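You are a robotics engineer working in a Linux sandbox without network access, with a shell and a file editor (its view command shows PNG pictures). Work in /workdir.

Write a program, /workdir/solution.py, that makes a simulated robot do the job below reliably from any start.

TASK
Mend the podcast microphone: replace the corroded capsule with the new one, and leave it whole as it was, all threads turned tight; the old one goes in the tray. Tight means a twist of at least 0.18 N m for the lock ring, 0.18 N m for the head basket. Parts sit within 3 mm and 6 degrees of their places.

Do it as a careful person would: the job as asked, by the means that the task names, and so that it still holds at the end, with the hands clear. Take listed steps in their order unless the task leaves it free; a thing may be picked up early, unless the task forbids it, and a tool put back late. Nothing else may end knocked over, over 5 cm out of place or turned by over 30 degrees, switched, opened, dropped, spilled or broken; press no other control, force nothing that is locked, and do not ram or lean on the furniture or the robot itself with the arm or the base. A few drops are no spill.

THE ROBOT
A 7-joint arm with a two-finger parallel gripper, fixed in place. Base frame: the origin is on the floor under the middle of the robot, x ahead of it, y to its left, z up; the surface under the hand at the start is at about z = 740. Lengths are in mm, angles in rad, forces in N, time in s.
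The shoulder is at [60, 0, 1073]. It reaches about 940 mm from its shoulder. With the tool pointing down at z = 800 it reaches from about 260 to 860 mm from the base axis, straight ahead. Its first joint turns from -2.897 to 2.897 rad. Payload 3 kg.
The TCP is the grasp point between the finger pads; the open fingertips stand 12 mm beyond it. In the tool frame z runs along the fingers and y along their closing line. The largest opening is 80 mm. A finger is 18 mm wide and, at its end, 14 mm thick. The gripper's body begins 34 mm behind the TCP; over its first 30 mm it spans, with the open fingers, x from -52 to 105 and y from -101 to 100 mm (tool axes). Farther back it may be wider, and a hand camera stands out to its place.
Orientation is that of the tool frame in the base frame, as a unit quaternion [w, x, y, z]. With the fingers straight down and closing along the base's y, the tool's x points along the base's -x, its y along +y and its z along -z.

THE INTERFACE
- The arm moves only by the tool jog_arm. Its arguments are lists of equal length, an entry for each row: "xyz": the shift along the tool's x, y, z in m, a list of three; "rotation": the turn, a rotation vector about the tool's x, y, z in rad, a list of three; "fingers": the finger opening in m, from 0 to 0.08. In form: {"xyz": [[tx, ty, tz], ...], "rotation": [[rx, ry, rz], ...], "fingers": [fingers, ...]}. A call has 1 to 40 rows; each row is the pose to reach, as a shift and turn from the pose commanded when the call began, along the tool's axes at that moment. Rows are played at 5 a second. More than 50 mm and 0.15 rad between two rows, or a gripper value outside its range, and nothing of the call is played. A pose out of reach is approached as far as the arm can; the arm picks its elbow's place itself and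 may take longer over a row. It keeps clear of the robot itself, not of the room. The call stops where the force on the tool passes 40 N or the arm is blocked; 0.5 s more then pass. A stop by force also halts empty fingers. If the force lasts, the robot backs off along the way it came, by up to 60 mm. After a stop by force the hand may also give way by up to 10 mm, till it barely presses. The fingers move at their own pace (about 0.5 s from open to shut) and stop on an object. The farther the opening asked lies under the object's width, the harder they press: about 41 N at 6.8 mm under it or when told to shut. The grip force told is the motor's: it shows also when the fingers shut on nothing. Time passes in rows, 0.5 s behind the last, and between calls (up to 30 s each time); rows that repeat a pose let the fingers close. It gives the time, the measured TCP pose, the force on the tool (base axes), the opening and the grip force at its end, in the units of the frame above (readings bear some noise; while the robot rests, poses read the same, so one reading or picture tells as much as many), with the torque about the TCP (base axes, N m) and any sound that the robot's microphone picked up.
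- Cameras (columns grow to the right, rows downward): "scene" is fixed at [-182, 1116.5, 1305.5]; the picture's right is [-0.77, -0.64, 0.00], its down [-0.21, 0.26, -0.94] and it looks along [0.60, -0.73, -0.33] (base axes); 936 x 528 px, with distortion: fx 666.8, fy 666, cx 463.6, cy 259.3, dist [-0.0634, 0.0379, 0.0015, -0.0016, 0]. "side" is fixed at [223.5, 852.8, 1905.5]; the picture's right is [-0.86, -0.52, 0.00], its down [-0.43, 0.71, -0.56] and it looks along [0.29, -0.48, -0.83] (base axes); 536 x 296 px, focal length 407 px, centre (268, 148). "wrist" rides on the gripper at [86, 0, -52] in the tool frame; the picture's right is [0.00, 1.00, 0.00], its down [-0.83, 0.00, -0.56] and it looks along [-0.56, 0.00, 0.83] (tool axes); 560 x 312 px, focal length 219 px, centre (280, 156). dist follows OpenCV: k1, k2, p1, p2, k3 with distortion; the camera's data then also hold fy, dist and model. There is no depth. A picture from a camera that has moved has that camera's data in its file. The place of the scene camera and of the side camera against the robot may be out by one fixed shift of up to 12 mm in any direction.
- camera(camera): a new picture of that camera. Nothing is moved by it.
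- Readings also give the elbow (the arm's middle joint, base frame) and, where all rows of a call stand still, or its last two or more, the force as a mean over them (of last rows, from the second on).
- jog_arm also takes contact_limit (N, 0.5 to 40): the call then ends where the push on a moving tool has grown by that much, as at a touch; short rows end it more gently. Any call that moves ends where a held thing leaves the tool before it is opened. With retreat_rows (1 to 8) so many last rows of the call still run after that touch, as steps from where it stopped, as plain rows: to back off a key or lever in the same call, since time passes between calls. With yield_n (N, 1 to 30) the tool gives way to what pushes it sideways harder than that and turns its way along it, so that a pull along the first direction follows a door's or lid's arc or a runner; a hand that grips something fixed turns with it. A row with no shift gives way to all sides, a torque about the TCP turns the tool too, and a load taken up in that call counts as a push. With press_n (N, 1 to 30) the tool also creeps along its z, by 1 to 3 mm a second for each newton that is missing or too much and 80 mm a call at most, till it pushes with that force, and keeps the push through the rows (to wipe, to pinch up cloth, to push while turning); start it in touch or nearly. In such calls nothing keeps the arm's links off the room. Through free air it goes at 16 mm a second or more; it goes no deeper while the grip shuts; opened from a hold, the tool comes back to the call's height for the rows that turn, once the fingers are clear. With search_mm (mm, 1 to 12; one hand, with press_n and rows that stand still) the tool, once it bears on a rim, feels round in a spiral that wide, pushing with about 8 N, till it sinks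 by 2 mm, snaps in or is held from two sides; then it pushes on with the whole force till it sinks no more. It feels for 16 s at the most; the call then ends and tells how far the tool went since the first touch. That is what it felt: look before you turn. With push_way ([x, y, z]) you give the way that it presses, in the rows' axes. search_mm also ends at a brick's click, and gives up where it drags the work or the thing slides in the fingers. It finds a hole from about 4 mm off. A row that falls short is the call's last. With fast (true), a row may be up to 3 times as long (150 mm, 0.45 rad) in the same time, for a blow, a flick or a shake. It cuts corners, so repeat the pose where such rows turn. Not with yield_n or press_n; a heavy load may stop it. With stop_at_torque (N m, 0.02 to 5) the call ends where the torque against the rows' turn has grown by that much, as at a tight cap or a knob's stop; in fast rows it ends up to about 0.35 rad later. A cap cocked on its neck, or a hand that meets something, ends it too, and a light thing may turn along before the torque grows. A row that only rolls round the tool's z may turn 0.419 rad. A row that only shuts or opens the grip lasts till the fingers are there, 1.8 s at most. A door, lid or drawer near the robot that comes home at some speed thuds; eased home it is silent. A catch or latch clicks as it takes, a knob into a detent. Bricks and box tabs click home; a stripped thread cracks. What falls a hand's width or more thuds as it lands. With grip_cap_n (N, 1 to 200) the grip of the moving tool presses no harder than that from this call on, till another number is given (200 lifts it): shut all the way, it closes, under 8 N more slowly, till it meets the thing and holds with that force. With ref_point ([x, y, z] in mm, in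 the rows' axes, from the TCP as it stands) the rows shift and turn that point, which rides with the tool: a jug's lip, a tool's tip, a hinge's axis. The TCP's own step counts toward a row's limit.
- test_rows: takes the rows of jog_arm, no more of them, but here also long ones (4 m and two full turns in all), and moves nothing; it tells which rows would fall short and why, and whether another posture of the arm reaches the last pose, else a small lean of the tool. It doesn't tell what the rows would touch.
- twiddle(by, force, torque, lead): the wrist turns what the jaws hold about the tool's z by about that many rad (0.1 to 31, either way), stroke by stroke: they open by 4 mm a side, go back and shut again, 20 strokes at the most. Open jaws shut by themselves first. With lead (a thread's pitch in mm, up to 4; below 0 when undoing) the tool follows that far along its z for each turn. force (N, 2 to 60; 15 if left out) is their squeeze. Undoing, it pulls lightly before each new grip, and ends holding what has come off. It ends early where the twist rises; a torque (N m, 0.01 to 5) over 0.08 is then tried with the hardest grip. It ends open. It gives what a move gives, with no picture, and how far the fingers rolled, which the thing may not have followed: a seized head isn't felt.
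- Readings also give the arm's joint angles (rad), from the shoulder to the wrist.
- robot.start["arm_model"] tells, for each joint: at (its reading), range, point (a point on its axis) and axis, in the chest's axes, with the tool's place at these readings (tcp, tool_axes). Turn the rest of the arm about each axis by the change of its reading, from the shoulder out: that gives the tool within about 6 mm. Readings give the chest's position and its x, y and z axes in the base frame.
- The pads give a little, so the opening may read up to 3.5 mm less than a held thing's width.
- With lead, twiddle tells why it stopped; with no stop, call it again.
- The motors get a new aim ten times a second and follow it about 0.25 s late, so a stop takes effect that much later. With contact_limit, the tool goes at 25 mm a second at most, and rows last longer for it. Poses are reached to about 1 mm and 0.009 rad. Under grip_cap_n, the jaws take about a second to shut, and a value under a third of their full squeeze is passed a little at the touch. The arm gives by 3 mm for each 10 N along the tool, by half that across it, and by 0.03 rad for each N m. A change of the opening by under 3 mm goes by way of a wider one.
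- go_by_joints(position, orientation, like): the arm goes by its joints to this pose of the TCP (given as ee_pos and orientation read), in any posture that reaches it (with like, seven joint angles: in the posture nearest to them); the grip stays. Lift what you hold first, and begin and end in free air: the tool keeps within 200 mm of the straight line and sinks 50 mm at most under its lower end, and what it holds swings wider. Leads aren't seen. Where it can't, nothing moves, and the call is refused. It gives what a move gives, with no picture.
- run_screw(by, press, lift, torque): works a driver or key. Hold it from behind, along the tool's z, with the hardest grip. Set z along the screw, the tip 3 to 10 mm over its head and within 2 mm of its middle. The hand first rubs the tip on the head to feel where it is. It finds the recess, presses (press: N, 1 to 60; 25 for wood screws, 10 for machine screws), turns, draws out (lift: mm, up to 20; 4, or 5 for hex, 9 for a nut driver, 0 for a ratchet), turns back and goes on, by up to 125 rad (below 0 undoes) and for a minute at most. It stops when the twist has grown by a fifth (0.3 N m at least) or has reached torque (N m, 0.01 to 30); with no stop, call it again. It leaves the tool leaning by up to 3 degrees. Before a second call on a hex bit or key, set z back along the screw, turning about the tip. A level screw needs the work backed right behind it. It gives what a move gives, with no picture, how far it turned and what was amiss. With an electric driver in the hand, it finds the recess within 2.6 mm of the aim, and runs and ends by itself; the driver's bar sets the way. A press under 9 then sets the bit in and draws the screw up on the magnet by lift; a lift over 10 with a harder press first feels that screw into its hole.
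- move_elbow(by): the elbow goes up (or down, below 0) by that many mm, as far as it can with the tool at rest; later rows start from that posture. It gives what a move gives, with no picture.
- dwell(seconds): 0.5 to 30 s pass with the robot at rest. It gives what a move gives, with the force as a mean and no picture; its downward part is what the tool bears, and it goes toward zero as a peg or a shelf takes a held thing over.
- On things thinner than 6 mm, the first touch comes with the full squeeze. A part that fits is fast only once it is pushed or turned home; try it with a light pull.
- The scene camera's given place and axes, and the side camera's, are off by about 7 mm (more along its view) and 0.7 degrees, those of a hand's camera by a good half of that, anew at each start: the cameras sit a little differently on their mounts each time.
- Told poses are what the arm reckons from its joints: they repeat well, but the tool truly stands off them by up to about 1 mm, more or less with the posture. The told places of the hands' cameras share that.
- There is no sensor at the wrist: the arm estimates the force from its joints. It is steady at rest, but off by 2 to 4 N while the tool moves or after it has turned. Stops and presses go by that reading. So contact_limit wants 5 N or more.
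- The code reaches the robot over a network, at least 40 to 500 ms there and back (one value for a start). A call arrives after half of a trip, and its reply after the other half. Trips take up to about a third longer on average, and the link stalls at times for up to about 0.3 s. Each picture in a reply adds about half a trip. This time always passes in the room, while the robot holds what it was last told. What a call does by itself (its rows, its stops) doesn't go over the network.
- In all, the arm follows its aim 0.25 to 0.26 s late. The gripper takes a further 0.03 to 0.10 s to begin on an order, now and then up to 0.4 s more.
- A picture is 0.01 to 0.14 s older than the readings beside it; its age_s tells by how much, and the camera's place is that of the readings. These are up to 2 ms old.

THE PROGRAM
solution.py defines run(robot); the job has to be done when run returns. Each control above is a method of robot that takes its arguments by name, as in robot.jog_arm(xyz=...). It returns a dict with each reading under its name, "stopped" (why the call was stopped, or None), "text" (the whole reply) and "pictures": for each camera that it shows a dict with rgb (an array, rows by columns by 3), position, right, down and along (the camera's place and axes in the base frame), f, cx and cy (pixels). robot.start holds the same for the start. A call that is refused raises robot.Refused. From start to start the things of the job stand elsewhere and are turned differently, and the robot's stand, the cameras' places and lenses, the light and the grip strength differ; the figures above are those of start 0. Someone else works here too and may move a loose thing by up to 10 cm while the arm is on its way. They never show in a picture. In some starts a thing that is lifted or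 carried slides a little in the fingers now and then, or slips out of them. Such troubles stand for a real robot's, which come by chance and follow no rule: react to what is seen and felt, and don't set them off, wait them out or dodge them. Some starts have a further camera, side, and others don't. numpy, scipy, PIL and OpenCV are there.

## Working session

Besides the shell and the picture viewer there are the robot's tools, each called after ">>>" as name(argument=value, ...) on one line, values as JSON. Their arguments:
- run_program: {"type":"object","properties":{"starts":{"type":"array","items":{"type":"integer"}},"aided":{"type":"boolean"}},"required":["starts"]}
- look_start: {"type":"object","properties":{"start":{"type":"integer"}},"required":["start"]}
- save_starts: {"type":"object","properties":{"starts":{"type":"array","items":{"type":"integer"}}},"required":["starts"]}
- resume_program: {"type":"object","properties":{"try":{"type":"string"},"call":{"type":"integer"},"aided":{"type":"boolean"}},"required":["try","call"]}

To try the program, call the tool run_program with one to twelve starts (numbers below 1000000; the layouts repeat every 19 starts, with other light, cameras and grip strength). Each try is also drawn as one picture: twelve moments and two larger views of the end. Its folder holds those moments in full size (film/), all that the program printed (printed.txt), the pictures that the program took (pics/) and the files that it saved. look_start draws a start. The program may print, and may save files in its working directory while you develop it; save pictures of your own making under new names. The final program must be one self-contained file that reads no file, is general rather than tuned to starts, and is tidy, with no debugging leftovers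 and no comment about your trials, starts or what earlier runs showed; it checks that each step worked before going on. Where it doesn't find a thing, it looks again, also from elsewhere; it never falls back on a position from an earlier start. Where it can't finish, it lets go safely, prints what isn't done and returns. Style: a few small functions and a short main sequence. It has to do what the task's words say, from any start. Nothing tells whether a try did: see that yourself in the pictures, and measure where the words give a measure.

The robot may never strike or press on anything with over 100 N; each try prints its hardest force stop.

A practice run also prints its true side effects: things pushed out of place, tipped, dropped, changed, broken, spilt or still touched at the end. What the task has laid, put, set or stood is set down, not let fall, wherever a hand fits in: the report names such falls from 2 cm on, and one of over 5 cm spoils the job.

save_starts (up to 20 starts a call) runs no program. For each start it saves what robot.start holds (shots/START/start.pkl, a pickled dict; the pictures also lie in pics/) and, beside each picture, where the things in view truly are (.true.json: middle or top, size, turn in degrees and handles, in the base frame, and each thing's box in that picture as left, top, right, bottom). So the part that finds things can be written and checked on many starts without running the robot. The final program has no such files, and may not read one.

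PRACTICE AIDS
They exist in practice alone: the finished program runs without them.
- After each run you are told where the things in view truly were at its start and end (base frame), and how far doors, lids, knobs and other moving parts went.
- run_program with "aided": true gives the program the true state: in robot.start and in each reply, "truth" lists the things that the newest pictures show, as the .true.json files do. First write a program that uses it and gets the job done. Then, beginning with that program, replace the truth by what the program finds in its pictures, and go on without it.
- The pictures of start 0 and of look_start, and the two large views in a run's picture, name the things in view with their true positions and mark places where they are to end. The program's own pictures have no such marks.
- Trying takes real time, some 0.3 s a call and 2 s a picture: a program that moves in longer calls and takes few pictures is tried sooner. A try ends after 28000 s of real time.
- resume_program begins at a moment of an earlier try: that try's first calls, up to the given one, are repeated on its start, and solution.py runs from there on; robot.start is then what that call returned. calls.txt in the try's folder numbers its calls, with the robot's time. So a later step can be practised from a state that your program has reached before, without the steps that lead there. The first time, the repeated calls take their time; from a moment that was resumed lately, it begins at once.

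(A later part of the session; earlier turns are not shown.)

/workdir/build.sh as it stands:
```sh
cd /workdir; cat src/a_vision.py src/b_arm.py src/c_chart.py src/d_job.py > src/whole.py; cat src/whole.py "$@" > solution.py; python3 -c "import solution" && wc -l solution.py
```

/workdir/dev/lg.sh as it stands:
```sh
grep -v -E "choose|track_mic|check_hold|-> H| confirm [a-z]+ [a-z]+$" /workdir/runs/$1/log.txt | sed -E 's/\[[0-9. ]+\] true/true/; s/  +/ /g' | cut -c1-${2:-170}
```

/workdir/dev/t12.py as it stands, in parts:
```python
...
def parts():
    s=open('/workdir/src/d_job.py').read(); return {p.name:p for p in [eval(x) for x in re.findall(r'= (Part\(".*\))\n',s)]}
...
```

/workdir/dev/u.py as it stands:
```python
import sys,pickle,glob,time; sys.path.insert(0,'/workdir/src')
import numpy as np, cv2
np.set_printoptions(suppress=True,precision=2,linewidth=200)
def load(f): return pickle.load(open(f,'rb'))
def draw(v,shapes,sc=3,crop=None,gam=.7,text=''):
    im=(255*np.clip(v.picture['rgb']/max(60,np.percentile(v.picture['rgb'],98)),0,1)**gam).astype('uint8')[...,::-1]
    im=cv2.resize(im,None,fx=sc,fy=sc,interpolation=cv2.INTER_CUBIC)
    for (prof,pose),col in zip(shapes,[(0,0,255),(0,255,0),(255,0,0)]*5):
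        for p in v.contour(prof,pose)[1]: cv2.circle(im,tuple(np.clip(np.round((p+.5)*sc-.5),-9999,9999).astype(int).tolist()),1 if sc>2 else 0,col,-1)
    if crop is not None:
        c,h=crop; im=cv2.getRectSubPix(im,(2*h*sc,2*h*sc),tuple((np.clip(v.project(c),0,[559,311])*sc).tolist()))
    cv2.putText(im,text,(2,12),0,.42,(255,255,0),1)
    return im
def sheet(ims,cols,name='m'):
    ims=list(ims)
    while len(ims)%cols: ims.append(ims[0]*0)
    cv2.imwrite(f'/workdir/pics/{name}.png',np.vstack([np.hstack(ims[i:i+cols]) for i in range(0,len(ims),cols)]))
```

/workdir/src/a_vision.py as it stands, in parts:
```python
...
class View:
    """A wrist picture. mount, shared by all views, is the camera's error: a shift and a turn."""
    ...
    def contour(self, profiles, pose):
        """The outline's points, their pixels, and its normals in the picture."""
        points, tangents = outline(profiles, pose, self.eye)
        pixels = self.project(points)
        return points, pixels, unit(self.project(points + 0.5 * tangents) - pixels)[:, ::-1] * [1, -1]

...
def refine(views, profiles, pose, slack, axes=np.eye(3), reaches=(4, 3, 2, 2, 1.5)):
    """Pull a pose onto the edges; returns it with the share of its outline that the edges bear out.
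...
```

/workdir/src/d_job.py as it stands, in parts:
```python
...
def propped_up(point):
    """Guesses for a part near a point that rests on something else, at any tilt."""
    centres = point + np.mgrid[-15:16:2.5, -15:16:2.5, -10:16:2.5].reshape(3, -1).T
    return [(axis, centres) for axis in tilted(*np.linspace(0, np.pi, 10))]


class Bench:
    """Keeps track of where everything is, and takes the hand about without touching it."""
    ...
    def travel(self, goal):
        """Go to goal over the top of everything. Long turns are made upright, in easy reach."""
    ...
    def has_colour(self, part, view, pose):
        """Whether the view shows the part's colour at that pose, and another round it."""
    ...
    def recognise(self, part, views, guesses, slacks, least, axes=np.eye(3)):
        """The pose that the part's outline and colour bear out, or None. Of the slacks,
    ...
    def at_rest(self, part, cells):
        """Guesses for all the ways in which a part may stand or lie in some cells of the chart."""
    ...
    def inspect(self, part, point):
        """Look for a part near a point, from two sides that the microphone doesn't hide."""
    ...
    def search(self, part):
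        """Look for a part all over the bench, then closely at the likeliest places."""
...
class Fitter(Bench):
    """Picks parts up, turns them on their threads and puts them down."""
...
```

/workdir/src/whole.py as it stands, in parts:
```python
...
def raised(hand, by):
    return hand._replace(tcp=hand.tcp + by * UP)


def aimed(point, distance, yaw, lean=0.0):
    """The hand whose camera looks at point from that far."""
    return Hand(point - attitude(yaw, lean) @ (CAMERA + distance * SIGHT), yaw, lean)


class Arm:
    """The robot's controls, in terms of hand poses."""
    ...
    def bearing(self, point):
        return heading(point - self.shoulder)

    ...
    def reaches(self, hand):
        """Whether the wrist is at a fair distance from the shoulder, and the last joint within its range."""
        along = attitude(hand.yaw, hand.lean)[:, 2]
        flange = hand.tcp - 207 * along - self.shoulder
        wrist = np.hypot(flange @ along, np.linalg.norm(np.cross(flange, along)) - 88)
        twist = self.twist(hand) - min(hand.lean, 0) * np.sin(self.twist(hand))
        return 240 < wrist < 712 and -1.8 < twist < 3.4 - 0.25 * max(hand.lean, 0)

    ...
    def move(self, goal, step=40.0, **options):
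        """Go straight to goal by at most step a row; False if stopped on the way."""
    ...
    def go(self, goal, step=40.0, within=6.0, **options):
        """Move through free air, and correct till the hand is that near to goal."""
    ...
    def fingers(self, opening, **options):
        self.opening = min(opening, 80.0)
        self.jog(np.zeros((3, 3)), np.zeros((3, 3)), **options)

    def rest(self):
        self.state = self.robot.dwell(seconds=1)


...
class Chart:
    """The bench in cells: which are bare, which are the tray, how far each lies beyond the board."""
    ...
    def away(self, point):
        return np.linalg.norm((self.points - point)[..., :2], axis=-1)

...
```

View /workdir/runs/037_start35/film.png

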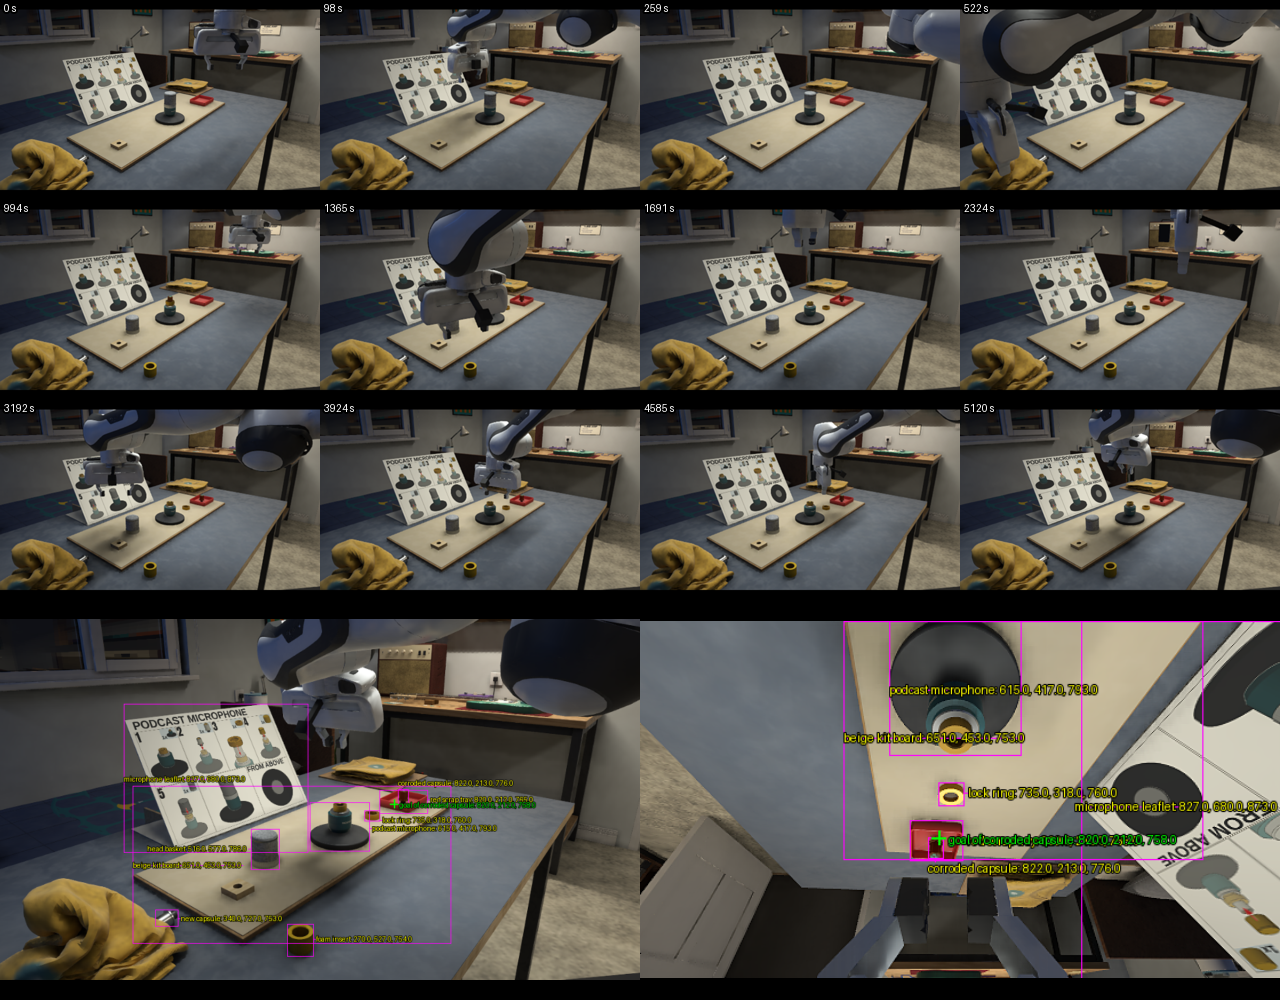

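```bash
cd /workdir/dev; cat t12.py; python3 - <<'E'
from t12 import *
ims=[load(f)['pictures']['wrist']['rgb'] for n in (17,18,60,61) for f in glob.glob(f'../runs/037_start35/p{n:03d}_*.pkl')]
cv2.imwrite('../pics/m.png',np.vstack([np.hstack(ims[:2]),np.hstack(ims[2:])])[...,::-1])
E
cd ..; grep "REC" runs/037_start35/log.txt | grep -v "None sup" | sed -E 's/\[[0-9. ]+\] true/true/' | cut -c1-170 | head -70
```

```text
from u import *
from whole import *
import whole,re
def parts():
    s=open('/workdir/src/d_job.py').read(); return {p.name:p for p in [eval(x) for x in re.findall(r'= (Part\(".*\))\n',s)]}
class R: start=load('../shots/0/start.pkl')
if __name__=='__main__':
  orf=refine; Q=[]; whole.refine=lambda *a:(Q.append(orf(*a)),Q[-1])[1]
  for d in sys.argv[1:]:
    L=open(f'../runs/{d}/log.txt').read(); nf=nt=0
    for n,pt,k in re.findall(r' inspect (\w+ \w+) \[([^\]]*)\][\s\S]*?REC inspect p(\d+)',L):
        k=int(k); pt=np.array(pt.split(),float); rs=[load(f'../runs/{d}/p{i:03d}_inspect.pkl') for i in (k-1,k)]; r=rs[1]
        P=parts(); b=Fitter(R,list(P.values())); b.mount=r['mount']; b.foot=r['foot']; t=r['T'][n]
        vs=[View(x['pictures']['wrist'],b.mount) for x in rs]
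        if np.linalg.norm(vs[0].project(pt)-[280,156])>30: continue
        true=np.linalg.norm(pt-t['centre'])<30; nf+=not true; nt+=true
        if (not true and nf>9) or (true and nt>5): continue
        for m,p in r['poses'].items(): P[m].pose=p and Pose(*p)
        sv=[f for f in sorted(glob.glob(f'../runs/{d}/p*_survey.pkl')) if int(f.split('/p')[-1][:3])<k][-7:]
        b.chart=Chart([View(load(f)['pictures']['wrist'],b.mount) for f in sv],b.foot)
        it=iter(vs); b.look_from=lambda h:next(it); del Q[:]; t0=time.time(); b.inspect(P[n],pt); p=P[n].pose
        print(d[4:],k,n,'TRUE' if true else 'false',p and ((p.centre-t['centre']).round(1),round(np.degrees(np.arccos(np.clip(p.axis[2],-1,1)))),t['tilt']),'%.2f %.2f'%(max(q[1] for q in Q[:24]),max([0]+[q[1] for q in Q[24:]])),'%.0fs'%(time.time()-t0))
       REC inspect p125 new capsule P([406.3 611.9 760.2] [0.6  0.63 0.5 ]) sup 0.39 true ([340.0, 727.0, 753.0], 97)
       REC confirm p126 head basket P([614.8 417.7 846.8] [0. 0. 1.]) sup 0.45 true ([615.0, 417.0, 846.0], 0)
       REC check_hold p127 head basket P([514.8 578.5 811.2] [-0. -0.  1.]) sup 0.40 true ([515.0, 578.0, 810.0], 0)
       REC confirm p128 head basket P([515.  577.7 786.6] [0. 0. 1.]) sup 0.42 true ([515.0, 577.0, 786.0], 0)
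       REC confirm p129 foam insert P([614.6 417.6 853.9] [0. 0. 1.]) sup 0.68 true ([615.0, 417.0, 853.0], 0)
       REC check_hold p130 foam insert P([714.9 298.9 794.1] [-0. -0.  1.]) sup 0.62 true ([715.0, 298.0, 793.0], 0)
       REC inspect p163 foam insert P([269.4 527.1 755.1] [ 0.01  0.03 -1.  ]) sup 0.80 true ([270.0, 527.0, 754.0], 180)
       REC confirm p164 foam insert P([270.7 527.3 755.1] [ 0.01  0.03 -1.  ]) sup 0.81 true ([270.0, 527.0, 754.0], 180)
       REC confirm p165 lock ring P([615.  417.4 833.7] [0. 0. 1.]) sup 0.49 true ([615.0, 417.0, 833.0], 0)
       REC check_hold p166 lock ring P([735.5 317.6 785. ] [0. 0. 1.]) sup 0.50 true ([735.0, 318.0, 784.0], 0)
       REC confirm p167 lock ring P([734.3 317.8 760.6] [0. 0. 1.]) sup 0.59 true ([735.0, 318.0, 760.0], 0)
       REC confirm p168 corroded capsule P([614.9 417.6 841.7] [0. 0. 1.]) sup 0.52 true ([615.0, 417.0, 841.0], 0)
       REC check_hold p169 corroded capsule P([815.4 245.  836.9] [-0.  0.  1.]) sup 0.45 true ([816.0, 245.0, 836.0], 0)
       REC check_hold p170 corroded capsule P([822.1 212.5 800.9] [ 0. -0.  1.]) sup 0.44 true ([822.0, 212.0, 800.0], 0)
       REC confirm p171 corroded capsule P([822.2 212.8 776.6] [0. 0. 1.]) sup 0.41 true ([822.0, 213.0, 776.0], 0)
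       REC inspect p194 new capsule P([608.5 416.6 841.6] [-0.41  0.5   0.76]) sup 0.40 true ([340.0, 727.0, 753.0], 97)
       REC inspect p217 new capsule P([608.7 415.9 841.6] [-0.41  0.49  0.76]) sup 0.38 true ([340.0, 727.0, 753.0], 97)
       REC confirm p218 new capsule P([625.4 411.1 841.6] [-0.39  0.51  0.76]) sup 0.33 true ([340.0, 727.0, 753.0], 97)
       REC inspect p251 new capsule P([608.1 415.6 841.6] [-0.34  0.55  0.76]) sup 0.40 true ([340.0, 727.0, 753.0], 97)
       REC inspect p274 new capsule P([607.9 417.2 846.6] [ 0.58 -0.28 -0.77]) sup 0.40 true ([340.0, 727.0, 753.0], 97)
       REC inspect p297 new capsule P([608.7 416.3 841.6] [-0.4   0.5   0.76]) sup 0.41 true ([340.0, 727.0, 753.0], 97)
       REC inspect p349 new capsule P([607.7 415.5 841.6] [-0.28  0.58  0.77]) sup 0.41 true ([340.0, 727.0, 753.0], 97)
       REC inspect p372 new capsule P([608.7 416.  841.6] [-0.38  0.52  0.76]) sup 0.39 true ([340.0, 727.0, 753.0], 97)
       REC inspect p395 new capsule P([608.9 416.5 841.6] [-0.43  0.48  0.77]) sup 0.40 true ([340.0, 727.0, 753.0], 97)
       REC inspect p418 new capsule P([608.8 415.9 841.6] [-0.4   0.51  0.76]) sup 0.41 true ([340.0, 727.0, 753.0], 97)
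       REC inspect p441 new capsule P([607.8 415.4 841.6] [-0.24  0.6   0.77]) sup 0.39 true ([340.0, 727.0, 753.0], 97)
       REC inspect p464 new capsule P([607.  414.4 841.6] [-0.24  0.6   0.77]) sup 0.40 true ([340.0, 727.0, 753.0], 97)
       REC inspect p487 new capsule P([608.7 416.1 841.6] [-0.4   0.51  0.76]) sup 0.39 true ([340.0, 727.0, 753.0], 97)
       REC inspect p520 new capsule P([607.3 415.1 841.6] [-0.26  0.59  0.77]) sup 0.39 true ([340.0, 727.0, 753.0], 97)
       REC inspect p543 new capsule P([607.4 415.3 841.6] [-0.28  0.58  0.77]) sup 0.41 true ([340.0, 727.0, 753.0], 97)
       REC inspect p566 new capsule P([608.5 415.7 841.6] [-0.38  0.53  0.76]) sup 0.40 true ([340.0, 727.0, 753.0], 97)
       REC inspect p589 new capsule P([607.1 415.4 841.6] [-0.25  0.59  0.77]) sup 0.41 true ([340.0, 727.0, 753.0], 97)
       REC inspect p612 new capsule P([609.  416.  841.6] [-0.4   0.51  0.76]) sup 0.40 true ([340.0, 727.0, 753.0], 97)
       REC inspect p635 new capsule P([608.6 416.3 841.6] [-0.4   0.5   0.76]) sup 0.40 true ([340.0, 727.0, 753.0], 97)
       REC inspect p658 new capsule P([608.1 415.1 841.6] [-0.62  0.18  0.77]) sup 0.39 true ([340.0, 727.0, 753.0], 97)
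       REC inspect p690 new capsule P([607.5 415.1 841.6] [-0.27  0.58  0.77]) sup 0.39 true ([340.0, 727.0, 753.0], 97)
       REC confirm p691 new capsule P([613.8 411.6 841.6] [-0.26  0.59  0.77]) sup 0.35 true ([340.0, 727.0, 753.0], 97)
       REC inspect p714 new capsule P([607.4 415.4 841.6] [-0.28  0.58  0.77]) sup 0.41 true ([340.0, 727.0, 753.0], 97)
       REC inspect p737 new capsule P([607.3 415.2 841.6] [-0.28  0.58  0.77]) sup 0.41 true ([340.0, 727.0, 753.0], 97)
       REC inspect p760 new capsule P([608.8 416.1 841.6] [-0.38  0.52  0.76]) sup 0.41 true ([340.0, 727.0, 753.0], 97)
       REC confirm p761 new capsule P([590.7 431.2 841.6] [-0.37  0.53  0.76]) sup 0.38 true ([340.0, 727.0, 753.0], 97)
```

View /workdir/pics/m.png

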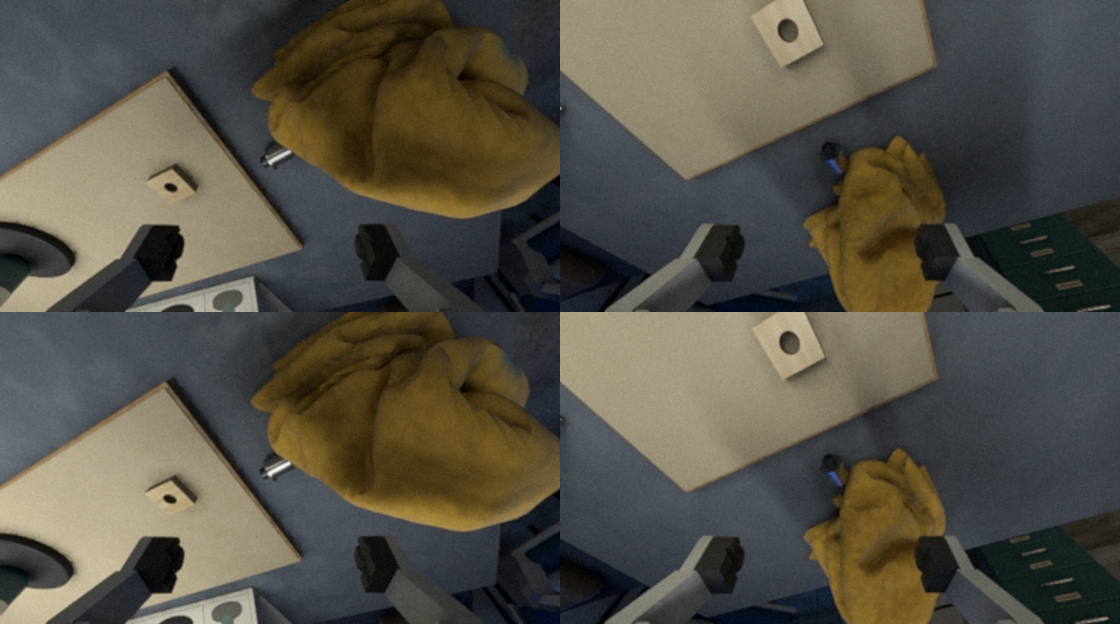

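```bash
cd /workdir; sed -n 305,335p runs/037_start35/log.txt | cut -c1-200; grep -n "recognise\|inspect(" src/d_job.py; python3 - <<'E'
import re,glob,numpy as np
# supports at true and false places in all aided logs (at rest / propped)
T=[];F=[];TP=[];FP=[]
for d in sorted(glob.glob('/workdir/runs/03[2-7]_*')):
    try: L=open(d+'/log.txt').read()
    except: continue
    for m in re.finditer(r' inspect (\w+ \w+) \[([^\]]*)\]\n(?:(?!.* inspect \w+ \w+ \[|.*REC).*\n)*?((?: +REC inspect.*\n)+)',L):
        pt=np.array(m[2].split(),float); lines=m[3].strip().split('\n')
        t=re.search(r'true \(\[([^\]]*)\]',lines[0])
        if not t: continue
        true=np.linalg.norm(pt-np.array(t[1].split(','),float))<32
        for i,l in enumerate(lines):
            a=np.array(re.search(r'\[([0-9. ]*)\] true',l)[1].split(),float)
            if not len(a): continue
            s=max(a[::2].max(),a[1::2].max()-0.06)
            ((T,TP) if true else (F,FP))[i].append((round(s,2),m[1][:4],d[-11:]))
for n,x in (('true rest',T),('true propped',TP)): print(n,len(x),sorted(x)[:45],'\n')
for n,x in (('false rest',F),('false propped',FP)): print(n,len(x),sorted(set(x))[::-1][:30],'\n')
E
```

```text
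       in hand P([-0.   0.  14.2] [ 0.  0. -1.])
 938.8 set_down
 938.8 choose .
       -> H([714.7 297.8 782.8] tw-0.10 l0.00) 
 938.8 offer [714.7 297.7 768.6] 25 0.00
 938.8 choose .
       -> H([714.7 297.8 782.8] tw-0.10 l0.00) 
 946.9 check_hold .
       REC check_hold p130 foam insert P([714.9 298.9 794.1] [-0. -0.  1.]) sup 0.62 [0.62 0.62] true ([715.0, 298.0, 793.0], 0)
       in hand P([-0.2  0.6 13.3] [ 0. -0. -1.])
 946.9 lower [714.7 297.7 768.6] 6 0.00
 953.1    move 13 H([715.  297.4 782.9] tw-0.11 l-0.00) F [-0.2, -1.1, 0.5] Tz -0.04 w 34.8 10.4 row 8: the force on the tool changed by  
       -> 1.02 ([715.0, 297.0, 768.0], 0)
 953.1 let_go
 956.4 approach foam insert -0.00
 956.4 choose . foam insert
       -> H([714.7 297.7 782.6] tw-0.10 l0.00) 
 959.2 confirm foam insert
       REC confirm p131 foam insert None sup None [0.14] true ([708.0, 319.0, 813.0], 1)
 959.2 inspect foam insert [714.7 297.7 768.6]
 959.2 choose .
       -> H([670.4 320.4 917.7] tw-0.96 l0.00) 
 963.1 choose .
       -> H([693.3 252.9 917.7] tw0.75 l0.00) 
       REC inspect p133 foam insert None sup None [0.12 0.13 0.13 0.13 0.1  0.11 0.1  0.1  0.1  0.11 0.12 0.12 0.12 0.12 0.1  0.11 0.12 0.12 0.11 0.12 0.1  0.1  0.09 0.12] true ([673.0, 262.0, 903.0],
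       REC inspect p133 foam insert None sup None [0.1  0.1  0.09 0.09 0.1  0.12 0.1  0.08 0.11 0.11 0.13 0.14 0.11 0.12 0.13 0.13 0.13 0.13 0.11 0.11 0.1  0.11 0.12 0.13] true ([673.0, 262.0, 903.0],
 966.9 search foam insert
 966.9 survey
 993.8 inspect foam insert [419.6 625.1 772.6]
 993.8 choose .
       -> H([370.5 617.8 921.7] tw-0.96 l0.00) 
247:    def recognise(self, part, views, guesses, slacks, least, axes=np.eye(3)):
280:    def inspect(self, part, point):
289:        part.pose = self.recognise(part, views, guesses, slacks, 0.5)
291:            part.pose = self.recognise(part, views, guesses + propped_up(point), slacks, 0.38)
316:            self.inspect(part, place)
333:        pose = self.recognise(part, [view], guesses, slacks, 0.33)
343:            pose = self.recognise(self.held, [view], [(axes @ self.in_hand.axis, centres)], slacks, least, axes)
389:            self.inspect(part, part.pose.centre)
true rest 130 [(np.float64(0.3), 'corr', '032_start50'), (np.float64(0.32), 'new ', '033_start23'), (np.float64(0.32), 'new ', '033_start23'), (np.float64(0.32), 'new ', '036_start35'), (np.float64(0.33), 'new ', '033_start23'), (np.float64(0.33), 'new ', '033_start23'), (np.float64(0.33), 'new ', '033_start23'), (np.float64(0.34), 'new ', '033_start23'), (np.float64(0.34), 'new ', '033_start23'), (np.float64(0.34), 'new ', '033_start23'), (np.float64(0.34), 'new ', '033_start23'), (np.float64(0.35), 'new ', '033_start23'), (np.float64(0.35), 'new ', '033_start23'), (np.float64(0.35), 'new ', '033_start23'), (np.float64(0.36), 'corr', '032_start50'), (np.float64(0.36), 'corr', '032_start50'), (np.float64(0.36), 'head', '033_start19'), (np.float64(0.36), 'new ', '033_start23'), (np.float64(0.36), 'new ', '033_start23'), (np.float64(0.37), 'corr', '036_start23'),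 (np.float64(0.37), 'new ', '033_start23'), (np.float64(0.38), 'head', '033_start20'), (np.float64(0.4), 'new ', '036_start35'), (np.float64(0.4), 'new ', '037_start35'), (np.float64(0.41), 'new ', '036_start35'), (np.float64(0.41), 'new ', '036_start35'), (np.float64(0.41), 'new ', '036_start35'), (np.float64(0.42), 'head', '033_start20'), (np.float64(0.42), 'new ', '036_start35'), (np.float64(0.42), 'new ', '036_start35'), (np.float64(0.42), 'new ', '036_start35'), (np.float64(0.42), 'new ', '036_start35'), (np.float64(0.42), 'new ', '036_start35'), (np.float64(0.42), 'new ', '037_start35'), (np.float64(0.43), 'corr', '033_start29'), (np.float64(0.43), 'new ', '036_start20'), (np.float64(0.43), 'new ', '036_start35'), (np.float64(0.43), 'new ', '037_start35'), (np.float64(0.44), 'lock', '033_start20'), (np.float64(0.44), 'new ', '036_start35'), (np.float64(0.44), 'new ', '036_start35'), (np.float64(0.45), 'lock', '036_start27'), (np.float64(0.45), 'new ', '036_start20'), (np.float64(0.46), 'new ', '037_start36'), (np.float64(0.47), 'head', '033_start23')] 

true propped 16 [(np.float64(0.38), 'head', '033_start20'), (np.float64(0.38), 'new ', '036_start20'), (np.float64(0.38), 'new ', '036_start20'), (np.float64(0.42), 'head', '033_start20'), (np.float64(0.43), 'corr', '032_start50'), (np.float64(0.46), 'new ', '037_start36'), (np.float64(0.48), 'new ', '036_start20'), (np.float64(0.49), 'head', '032_start49'), (np.float64(0.5), 'new ', '036_start36'), (np.float64(0.54), 'corr', '032_start50'), (np.float64(0.55), 'corr', '032_start50'), (np.float64(0.6), 'corr', '036_start23'), (np.float64(0.62), 'corr', '033_start29'), (np.float64(0.62), 'lock', '036_start27'), (np.float64(0.63), 'head', '033_start19'), (np.float64(0.68), 'lock', '033_start20')] 

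false rest 494 [(np.float64(0.45), 'new ', '033_start23'), (np.float64(0.43), 'new ', '037_start35'), (np.float64(0.43), 'new ', '036_start35'), (np.float64(0.43), 'new ', '033_start23'), (np.float64(0.42), 'new ', '037_start35'), (np.float64(0.42), 'new ', '036_start35'), (np.float64(0.42), 'new ', '033_start23'), (np.float64(0.42), 'corr', '032_start50'), (np.float64(0.41), 'new ', '037_start35'), (np.float64(0.41), 'new ', '036_start35'), (np.float64(0.41), 'new ', '033_start23'), (np.float64(0.4), 'new ', '037_start35'), (np.float64(0.4), 'new ', '036_start35'), (np.float64(0.39), 'new ', '037_start35'), (np.float64(0.39), 'new ', '036_start35'), (np.float64(0.39), 'new ', '036_start20'), (np.float64(0.39), 'new ', '033_start23'), (np.float64(0.38), 'new ', '037_start35'), (np.float64(0.38), 'new ', '036_start35'), (np.float64(0.38), 'new ', '033_start23'), (np.float64(0.37), 'new ', '037_start35'), (np.float64(0.37), 'new ', '036_start35'), (np.float64(0.36), 'new ', '037_start35'), (np.float64(0.36), 'new ', '036_start35'), (np.float64(0.35), 'new ', '037_start35'), (np.float64(0.35), 'new ', '036_start35'), (np.float64(0.35), 'new ', '033_start23'), (np.float64(0.35), 'head', '036_start23'), (np.float64(0.34), 'new ', '037_start35'), (np.float64(0.34), 'new ', '036_start35')] 

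false propped 419 [(np.float64(0.52), 'new ', '033_start23'), (np.float64(0.51), 'new ', '036_start35'), (np.float64(0.51), 'new ', '033_start23'), (np.float64(0.5), 'new ', '037_start35'), (np.float64(0.48), 'new ', '036_start35'), (np.float64(0.48), 'new ', '033_start23'), (np.float64(0.47), 'new ', '036_start35'), (np.float64(0.46), 'new ', '036_start35'), (np.float64(0.46), 'new ', '033_start23'), (np.float64(0.46), 'foam', '037_start35'), (np.float64(0.44), 'new ', '037_start35'), (np.float64(0.44), 'new ', '036_start35'), (np.float64(0.44), 'foam', '037_start35'), (np.float64(0.43), 'new ', '037_start35'), (np.float64(0.43), 'new ', '036_start35'), (np.float64(0.42), 'new ', '037_start35'), (np.float64(0.42), 'new ', '036_start35'), (np.float64(0.42), 'new ', '033_start23'), (np.float64(0.41), 'new ', '037_start35'), (np.float64(0.41), 'new ', '036_start35'), (np.float64(0.41), 'new ', '036_start20'), (np.float64(0.41), 'new ', '033_start23'), (np.float64(0.4), 'new ', '037_start35'), (np.float64(0.4), 'new ', '036_start35'), (np.float64(0.4), 'new ', '033_start23'), (np.float64(0.4), 'corr', '032_start50'), (np.float64(0.39), 'new ', '037_start35'), (np.float64(0.39), 'new ', '036_start35'), (np.float64(0.39), 'foam', '037_start35'), (np.float64(0.39), 'corr', '033_start29')] 
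```

```bash
cd /workdir; python3 - <<'E'
import re,glob,numpy as np
n=0
for d in sorted(glob.glob('/workdir/runs/0*')):
    try: L=open(d+'/log.txt').read()
    except: continue
    n+=len(re.findall(r'let_go\n',L))
    for m in re.finditer(r'let_go\n(?:(?!.*REC).*\n)*? +REC confirm p(\d+) (\w+ \w+) None.*true (.*)\n',L):
        print(d[-11:],m[1],m[2],m[3])
print(n)
E
cd dev; python3 - <<'E'
from t12 import *
ims=[load(f)['pictures']['wrist']['rgb'] for n in (130,131,132,133,134,135) for f in glob.glob(f'../runs/037_start35/p{n:03d}_*.pkl')]
cv2.imwrite('../pics/m.png',np.vstack([np.hstack(ims[i:i+2]) for i in (0,2,4)])[...,::-1])
for n in range(130,146):
    r=load(glob.glob(f'../runs/037_start35/p{n:03d}_*.pkl')[0]); print(n,r['last']['time_s'],r['last']['ee_pos'],r['T']['foam insert']['centre'],r['T']['foam insert'].get('tilt'))
E
grep -n "sound" ../runs/037_start35/log.txt | cut -c1-200 | head; grep -n -E " 95[0-9]\.[0-9]| 9[6-9][0-9]\.[0-9]" ../runs/037_start35/calls.txt | cut -c1-200 | head -40
```

```text
/029_start7 48 new capsule ([257.0, 219.0, 753.0], 97)
/029_start7 85 new capsule ([257.0, 219.0, 753.0], 97)
030_start12 99 lock ring ([800.0, 392.0, 746.0], 180)
032_start50 68 corroded capsule ([580.0, 120.0, 771.0], 97)
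033_start23 227 new capsule ([329.0, 287.0, 756.0], 52)
033_start23 265 new capsule ([329.0, 287.0, 756.0], 52)
036_start20 114 new capsule ([652.0, 167.0, 767.0], 97)
036_start23 98 head basket ([512.0, 542.0, 779.0], 91)
036_start35 229 foam insert ([687.0, 319.0, 813.0], 1)
036_start35 329 new capsule ([340.0, 727.0, 753.0], 97)
036_start35 438 new capsule ([340.0, 727.0, 753.0], 97)
037_start27 31 corroded capsule ([531.0, 20.0, 776.0], 0)
037_start35 131 foam insert ([708.0, 319.0, 813.0], 1)
037_start35 219 new capsule ([340.0, 727.0, 753.0], 97)
037_start35 692 new capsule ([340.0, 727.0, 753.0], 97)
687
130 946.9 [714.9, 298.3, 807.4] [715.0, 298.0, 793.0] 0
131 959.2 [715.2, 297.7, 827.5] [708.0, 319.0, 813.0] 1
132 963.1 [670.1, 321.2, 917.4] [681.0, 341.0, 903.0] 1
133 966.9 [693.4, 252.2, 917.6] [673.0, 262.0, 903.0] 1
134 975.3 [479.3, -35.0, 1059.9] [458.0, -27.0, 1045.0] 1
135 978.6 [459.2, -32.7, 1059.5] [461.0, -10.0, 1045.0] 1
136 980.9 [416.5, 180.7, 1060.4] [406.0, 201.0, 1046.0] 1
137 983.1 [270.0, 340.7, 1061.3] [251.0, 352.0, 1047.0] 1
138 985.8 [457.2, 577.0, 1031.6] [270.0, 527.0, 754.0] 180
139 988.2 [609.6, 432.7, 1029.8] [270.0, 527.0, 754.0] 180
140 990.5 [713.2, 251.6, 1030.3] [270.0, 527.0, 754.0] 180
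141 993.8 [760.1, 14.0, 1030.5] [270.0, 527.0, 754.0] 180
142 1018.3 [372.8, 619.5, 922.4] [270.0, 527.0, 754.0] 180
143 1022.2 [429.1, 576.2, 921.1] [270.0, 527.0, 754.0] 180
144 1029.3 [669.3, 346.7, 932.1] [270.0, 527.0, 754.0] 180
145 1033.1 [701.8, 413.0, 932.3] [270.0, 527.0, 754.0] 180
420:420 950.8 s jog_arm
421:421 953.1 s jog_arm
422:422 954.5 s jog_arm
423:423 956.4 s jog_arm
424:424 957.8 s jog_arm
425:425 959.2 s jog_arm
426:426 959.3 s camera
427:427 960.9 s jog_arm
428:428 963.1 s jog_arm
429:429 963.2 s camera
430:430 966.9 s jog_arm
431:431 967.0 s camera
432:432 972.4 s jog_arm
433:433 975.3 s jog_arm
434:434 975.4 s camera
435:435 978.6 s jog_arm
436:436 978.7 s camera
437:437 980.9 s jog_arm
438:438 981.0 s camera
439:439 983.1 s jog_arm
440:440 983.3 s camera
441:441 985.8 s jog_arm
442:442 986.0 s camera
443:443 988.2 s jog_arm
444:444 988.4 s camera
445:445 990.5 s jog_arm
446:446 990.7 s camera
447:447 993.8 s jog_arm
448:448 993.9 s camera
```

View /workdir/pics/m.png

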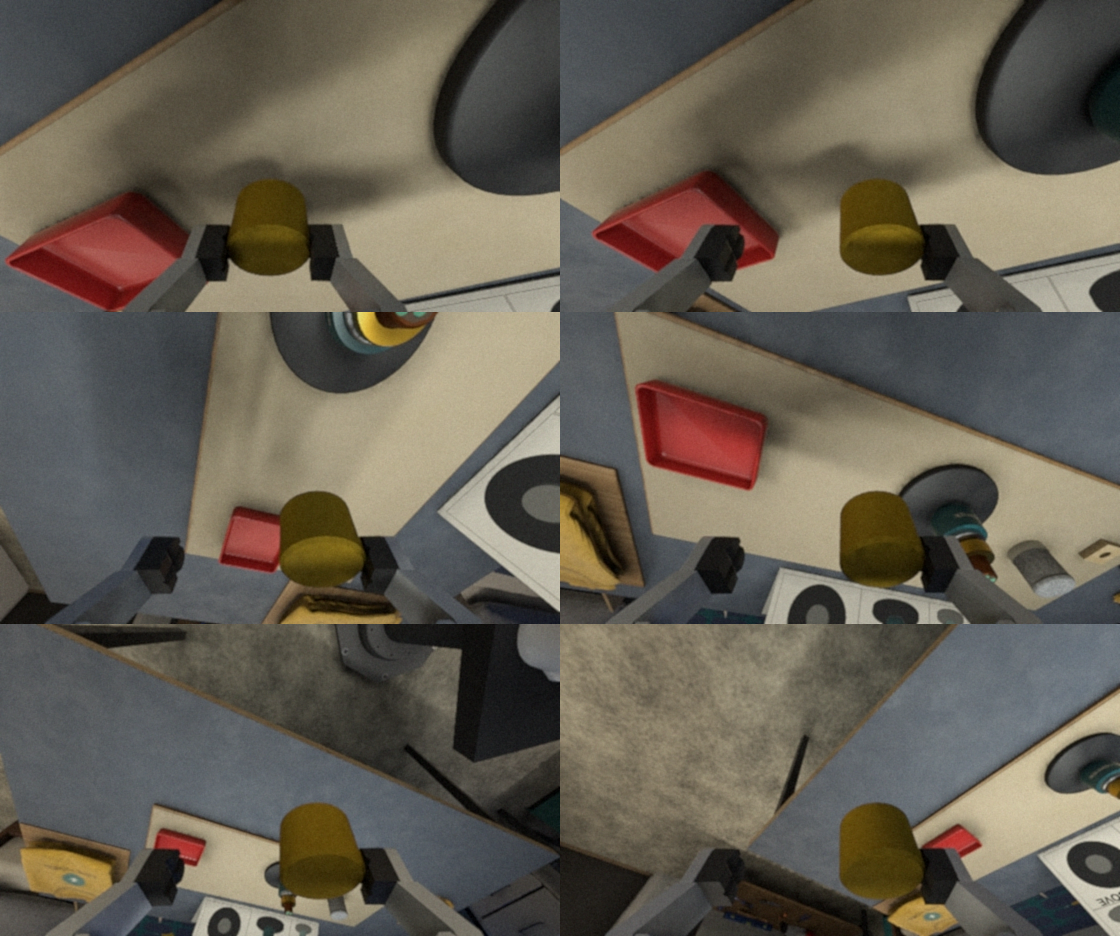

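```bash
cd /workdir; cat > dev/x1.py <<'E'

def run(robot):
    arm=Arm(robot)
    def show(tag):
        r=robot.camera(camera='wrist'); t=r.get('truth',[]); t=t.get('things',t) if isinstance(t,dict) else t
        print(tag,arm.state['time_s'],arm.tcp,arm.width,arm.state['contact_force'],[(x['centre'],x.get('tilt')) for x in t if x['name']=='foam insert'],arm.state['stopped'])
    arm.rest(); show('start'); h=arm.hand
    arm.fingers(0,grip_cap_n=12); show('shut')
    arm.go(raised(h,-39),10); arm.move(raised(h,-52),1.2,contact_limit=5); show('down')
    arm.fingers(arm.width+15); show('open'); print(arm.state['text'])
    arm.go(raised(h,-35),10); show('up')
    arm.move(raised(h,-50),1.2,contact_limit=5); show('wipe')
    arm.go(raised(h,-35),10); show('up')
E
sh build.sh dev/x1.py
```

```text
1061 solution.py
```

>>> resume_program(try="037_start35", call=425, aided=true)

```text
start 35: the program ran to its end; ended at 978 s after 15 calls; force stops 0; side effects: none; picture: runs/038_start35/film.png
truly, at the start (base frame, mm): new capsule middle [340.0, 727.0, 753.0], turned 50.0 degrees; head basket middle [615.0, 417.0, 846.0], turned -45.0 degrees; tray top [820.0, 212.0, 758.0], turned -45.0 degrees; podcast microphone middle [615.0, 417.0, 793.0], turned -45.0 degrees; beige kit board middle [651.0, 453.0, 753.0], turned -45.0 degrees
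truly, at the end (base frame, mm): new capsule middle [340.0, 727.0, 753.0], turned 50.0 degrees; foam insert middle [713.0, 303.0, 768.0], turned -58.0 degrees; lock ring middle [615.0, 417.0, 833.0], turned -45.0 degrees; head basket middle [515.0, 577.0, 786.0], turned -162.0 degrees; corroded capsule middle [615.0, 417.0, 841.0], turned -45.0 degrees; tray top [820.0, 212.0, 758.0], turned -45.0 degrees; red scrap tray middle [820.0, 212.0, 765.0], turned -45.0 degrees; podcast microphone middle [615.0, 417.0, 793.0], turned -45.0 degrees; beige kit board middle [651.0, 453.0, 753.0], turned -45.0 degrees; microphone leaflet middle [827.0, 680.0, 873.0], turned -46.0 degrees; folded yellow t-shirt middle [1147.0, 214.0, 777.0], turned -44.0 degrees
start 960.8 [715.4 297.7 827.5] 79.8 [0.8, 0.4, 0.6] [([708.0, 319.0, 813.0], 1)] None
shut 965.7 [715.4 297.8 827.5] 34.9 [0.4, 0.4, 0.4] [([715.0, 298.0, 813.0], 1)] None
down 969.9 [715.6 298.  783. ] 34.9 [-0.4, 0.0, -0.1] [([716.0, 298.0, 768.0], 1)] stopped in row 8: the force on the tool changed by as much as was asked; the commanded pose now lies on the row's line, as far along as the tool got
open 971.5 [715.6 298.  783. ] 49.9 [-0.2, 0.1, -0.7] [([713.0, 305.0, 768.0], 1)] None
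time_s: 971.5
ee_pos: [715.6, 298.0, 783.0]
orientation: [0.0, -0.163, 0.987, 0.0]
contact_force: [-0.2, 0.1, -0.7]
mean force: [-0.38, 0.03, -0.39]
ft_torque: [0.03, -0.09, 0.02]
gripper_width: 49.9
finger_force: 0.0
joint angles: [0.089, 0.979, 0.436, 1.415, -0.483, 0.853, 0.347]
elbow: [360.2, 62.3, 1186.9]
joints allow a turn about the tool's z of: [2.269, -4.189]
chest position: [0.0, 0.0, 1072.9]
chest axes: [[1.0, 0.0, 0.0], [0.0, 1.0, 0.0], [0.0, 0.0, 1.0]]
up 972.8 [715.4 297.7 792. ] 49.9 [1.4, 0.9, -0.9] [([713.0, 305.0, 777.0], 1)] None
wipe 976.4 [715.5 297.4 777.5] 49.9 [-0.2, 0.3, 0.6] [([713.0, 303.0, 768.0], 0)] None
up 977.9 [715.4 298.2 793. ] 49.9 [-0.7, -2.3, 0.1] [([713.0, 303.0, 768.0], 0)] None
```

```bash
cd /workdir; sh dev/lg.sh 036_start35 190 > /tmp/l; grep -n "REC inspect.*new capsule P\|setback" /tmp/l | head -40; n=$(grep -n "REC confirm p329" /tmp/l | cut -d: -f1); sed -n $((n-16)),$((n+6))p /tmp/l
```

```text
12:setback: the hand couldn't get where it was sent
30:setback: the new capsule is nowhere to be seen
47:setback: the new capsule is nowhere to be seen
65:setback: the new capsule is nowhere to be seen
82:setback: the new capsule is nowhere to be seen
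99:setback: the new capsule is nowhere to be seen
117:setback: the new capsule is nowhere to be seen
133:setback: the hand couldn't get where it was sent
142:setback: the hand couldn't get where it was sent
153:setback: the hand couldn't get where it was sent
172:setback: the new capsule is nowhere to be seen
185: REC inspect p214 new capsule P([406.9 611.3 760.2] [0.59 0.64 0.5 ]) sup 0.39 true ([340.0, 727.0, 753.0], 97)
209:setback: DROP head basket ([663.0, 513.0, 779.0], 91)
210:setback: d
226:setback: DROP foam insert ([662.0, 455.0, 931.0], 2)
227:setback: d
268:setback: DROP lock ring ([536.0, 480.0, 760.0], 180)
269:setback: d
285:setback: DROP corroded capsule ([827.0, 430.0, 767.0], 97)
286:setback: d
313: REC inspect p272 new capsule P([406.7 613. 757.7] [0.61 0.62 0.5 ]) sup 0.39 true ([340.0, 727.0, 753.0], 97)
336: REC inspect p295 new capsule P([607. 414.2 841.6] [-0.23 0.6 0.77]) sup 0.41 true ([340.0, 727.0, 753.0], 97)
341:setback: the new capsule can't be made out
349:setback: the hand couldn't get where it was sent
369: REC inspect p327 new capsule P([608.2 415.7 841.6] [-0.38 0.52 0.76]) sup 0.41 true ([340.0, 727.0, 753.0], 97)
374:setback: the fingers missed the new capsule
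399: REC inspect p351 new capsule P([608.4 415.6 841.6] [-0.37 0.53 0.76]) sup 0.42 true ([340.0, 727.0, 753.0], 97)
422: REC inspect p374 new capsule P([608.4 415.6 841.6] [-0.38 0.52 0.76]) sup 0.41 true ([340.0, 727.0, 753.0], 97)
427:setback: the new capsule can't be made out
440:setback: the hand couldn't get where it was sent
460: REC inspect p410 new capsule P([608.1 415.6 841.6] [-0.37 0.53 0.76]) sup 0.40 true ([340.0, 727.0, 753.0], 97)
470:setback: the hand couldn't get where it was sent
491: REC inspect p436 new capsule P([608.4 415.8 841.6] [-0.37 0.53 0.76]) sup 0.42 true ([340.0, 727.0, 753.0], 97)
496:setback: the fingers missed the new capsule
520: REC inspect p460 new capsule P([608.5 416.3 841.6] [-0.4 0.5 0.76]) sup 0.40 true ([340.0, 727.0, 753.0], 97)
530:setback: the hand couldn't get where it was sent
551: REC inspect p486 new capsule P([608.3 415.9 841.6] [-0.39 0.51 0.76]) sup 0.40 true ([340.0, 727.0, 753.0], 97)
574: REC inspect p509 new capsule P([608.4 415.6 841.6] [-0.39 0.52 0.76]) sup 0.41 true ([340.0, 727.0, 753.0], 97)
591:setback: the hand couldn't get where it was sent
604:setback: the hand couldn't get where it was sent
2406.2 inspect new capsule [554.7 510. 767.7]
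 REC inspect p323 new capsule None sup None true ([340.0, 727.0, 753.0], 97)
 REC inspect p323 new capsule None sup None true ([340.0, 727.0, 753.0], 97)
2427.0 inspect new capsule [714.7 555. 767.7]
 REC inspect p325 new capsule None sup None true ([340.0, 727.0, 753.0], 97)
 REC inspect p325 new capsule None sup None true ([340.0, 727.0, 753.0], 97)
2438.8 inspect new capsule [614.7 417.5 851.6]
 REC inspect p327 new capsule None sup None true ([340.0, 727.0, 753.0], 97)
 REC inspect p327 new capsule P([608.2 415.7 841.6] [-0.38 0.52 0.76]) sup 0.41 true ([340.0, 727.0, 753.0], 97)
 REC confirm p328 new capsule P([620.4 407.4 841.6] [-0.38 0.52 0.76]) sup 0.35 true ([340.0, 727.0, 753.0], 97)
2461.9 pick new capsule H([617.1 412.1 849.7] tw1.51 l0.40)
2461.9 take_hold new capsule H([617.1 412.1 849.7] tw1.51 l0.40)
2472.6 fingers 3 H([616.5 411.9 849.9] tw1.52 l0.40) F [1.9, 0.6, -0.3] Tz -0.19 w 0.4 0.2 
setback: the fingers missed the new capsule
2474.3 let_go
2477.3 approach new capsule 0.00 1.25
 REC confirm p329 new capsule None sup None true ([340.0, 727.0, 753.0], 97)
2480.9 inspect new capsule [620.4 407.4 841.6]
 REC inspect p331 new capsule None sup None true ([340.0, 727.0, 753.0], 97)
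 REC inspect p331 new capsule None sup None true ([340.0, 727.0, 753.0], 97)
2495.1 search new capsule
2495.1 survey
2523.1 inspect new capsule [692.2 532.5 767.7]
```

```bash
cd /workdir; grep -E " 131[0-9]\.[0-9]" runs/037_start35/calls.txt; cat > dev/x2.py <<'E'

import pickle
def run(robot):
    b=Bench(robot,[]); arm=b.arm; arm.rest(); b.foot=np.array([614.7,417.7,754.6]); arm.fingers(80); out={}
    for name,p in (('neck',[614.7,417.7,851.6]),('stand',[409.7,615.2,772.6]),('true',[339.7,725.2,753.1])):
        p=np.array(p)
        for tw in (-1.6,-0.8,0,0.8,1.6,2.4,3.2):
            h=aimed(p,200/np.cos(0.6),arm.bearing(p)+tw,0)
            if not arm.reaches(h): print('skip',name,tw); continue
            try:
                b.travel(h); out[name,tw]=robot.camera(camera='wrist')['pictures']['wrist']
            except Setback as e: print(name,tw,e)
    pickle.dump(out,open('v.pkl','wb'))
E
sh build.sh dev/x2.py
```

```text
587 1311.0 s jog_arm
588 1311.1 s camera
589 1314.8 s jog_arm
590 1314.9 s camera
1061 solution.py
```

>>> resume_program(try="037_start35", call=589, aided=true)

```text
start 35: the program ran to its end; ended at 1380 s after 42 calls; force stops 0; side effects: none; picture: runs/039_start35/film.png
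truly, at the start (base frame, mm): new capsule middle [340.0, 727.0, 753.0], turned 50.0 degrees; head basket middle [615.0, 417.0, 846.0], turned -45.0 degrees; tray top [820.0, 212.0, 758.0], turned -45.0 degrees; podcast microphone middle [615.0, 417.0, 793.0], turned -45.0 degrees; beige kit board middle [651.0, 453.0, 753.0], turned -45.0 degrees
truly, at the end (base frame, mm): new capsule middle [340.0, 727.0, 753.0], turned 50.0 degrees; foam insert middle [270.0, 527.0, 754.0], turned 167.0 degrees; lock ring middle [735.0, 318.0, 760.0], turned 171.0 degrees; head basket middle [516.0, 577.0, 786.0], turned -162.0 degrees; corroded capsule middle [822.0, 213.0, 776.0], turned -55.0 degrees; tray top [820.0, 212.0, 758.0], turned -45.0 degrees; yellow t-shirt middle [252.0, 809.0, 775.0], its own corners (two of the hem, then the upper outer ends) [[306.0, 749.0, 742.0], [239.0, 789.0, 741.0], [310.0, 890.0, 741.0], [243.0, 714.0, 743.0]], the middle of its top edge [224.0, 911.0, 742.0], 17% lying open; grey kit board middle [583.0, 675.0, 578.0], turned -45.0 degrees; podcast microphone middle [615.0, 417.0, 793.0], turned -45.0 degrees; beige kit board middle [651.0, 453.0, 753.0], turned -45.0 degrees; microphone leaflet middle [827.0, 680.0, 873.0], turned -46.0 degrees
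skip true 2.4
skip true 3.2
```

```bash
cd /workdir/dev; cat > t25.py <<'E'
from t12 import *
V=load('../runs/039_start35/v.pkl'); r=load(glob.glob('../runs/037_start35/p171_*')[0]); d='../runs/037_start35'
P=parts(); b=Fitter(R,list(P.values())); b.mount=r['mount']; b.foot=r['foot']; c=P['new capsule']
sv=[load(f) for f in sorted(glob.glob(f'{d}/p*_survey.pkl'))[:8]]; b.chart=b.first_chart=Chart([View(x['pictures']['wrist'],b.mount) for x in sv],sv[0]['foot'])
if __name__=='__main__':
  rows=[]
  for name,p in (('neck',[614.7,417.7,851.6]),('stand',[409.7,615.2,772.6]),('true',[339.7,725.2,753.1])):
    p=np.array(p); vs={k[1]:View(v,b.mount) for k,v in V.items() if k[0]==name}
    g=b.at_rest(c,b.chart.away(p)<30)+(propped_up(p) if name!='true' else [])
    pose=b.recognise(c,[vs[-0.8],vs[0.8]],g,([3, 3, 0, 0, 0, 0.3], [3, 3, 5, 0.2, 0.2, 0.3]),0.3)
    print(name,pose)
    print('  single',np.round([refine([v],[c.profile],pose,[1,1,1,.03,.03,.03])[1] for v in vs.values()],2),[int(b.has_colour(c,v,pose)) for v in vs.values()])
    print('  all',refine(list(vs.values()),[c.profile],pose,[3,3,3,.2,.2,.2])[1])
    row=[]
    for v in vs.values():
        im=cv2.resize(np.uint8(v.rgb.clip(0,255))[126:186,250:310],None,fx=3,fy=3,interpolation=cv2.INTER_CUBIC)
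        for q in v.contour([c.profile],pose)[1]: cv2.circle(im,tuple(np.int32((q+.5-[250,126])*3).tolist()),0,(255,0,0))
        row.append(im)
    rows.append(np.hstack(row+[row[0]*0]*(7-len(row))))
  cv2.imwrite('../pics/m.png',np.vstack(rows)[...,::-1])
E
python3 t25.py
```

```text
neck Pose(centre=array([608.89, 415.46, 841.6 ]), axis=array([-0.43,  0.48,  0.76]))
  single [0.35 0.56 0.41 0.25 0.24 0.19 0.24] [1, 1, 1, 1, 1, 1, 1]
  all 0.31949361240391805
stand Pose(centre=array([406.74, 610.  , 762.6 ]), axis=array([0.61, 0.62, 0.5 ]))
  single [0.19 0.38 0.34 0.35 0.25 0.22 0.17] [1, 1, 1, 1, 1, 1, 1]
  all 0.26660920380430764
true Pose(centre=array([339.44, 727.3 , 753.11]), axis=array([-0.71,  0.7 , -0.13]))
  single [0.42 0.46 0.43 0.44 0.45] [1, 1, 1, 1, 1]
  all 0.4293320699911975
```

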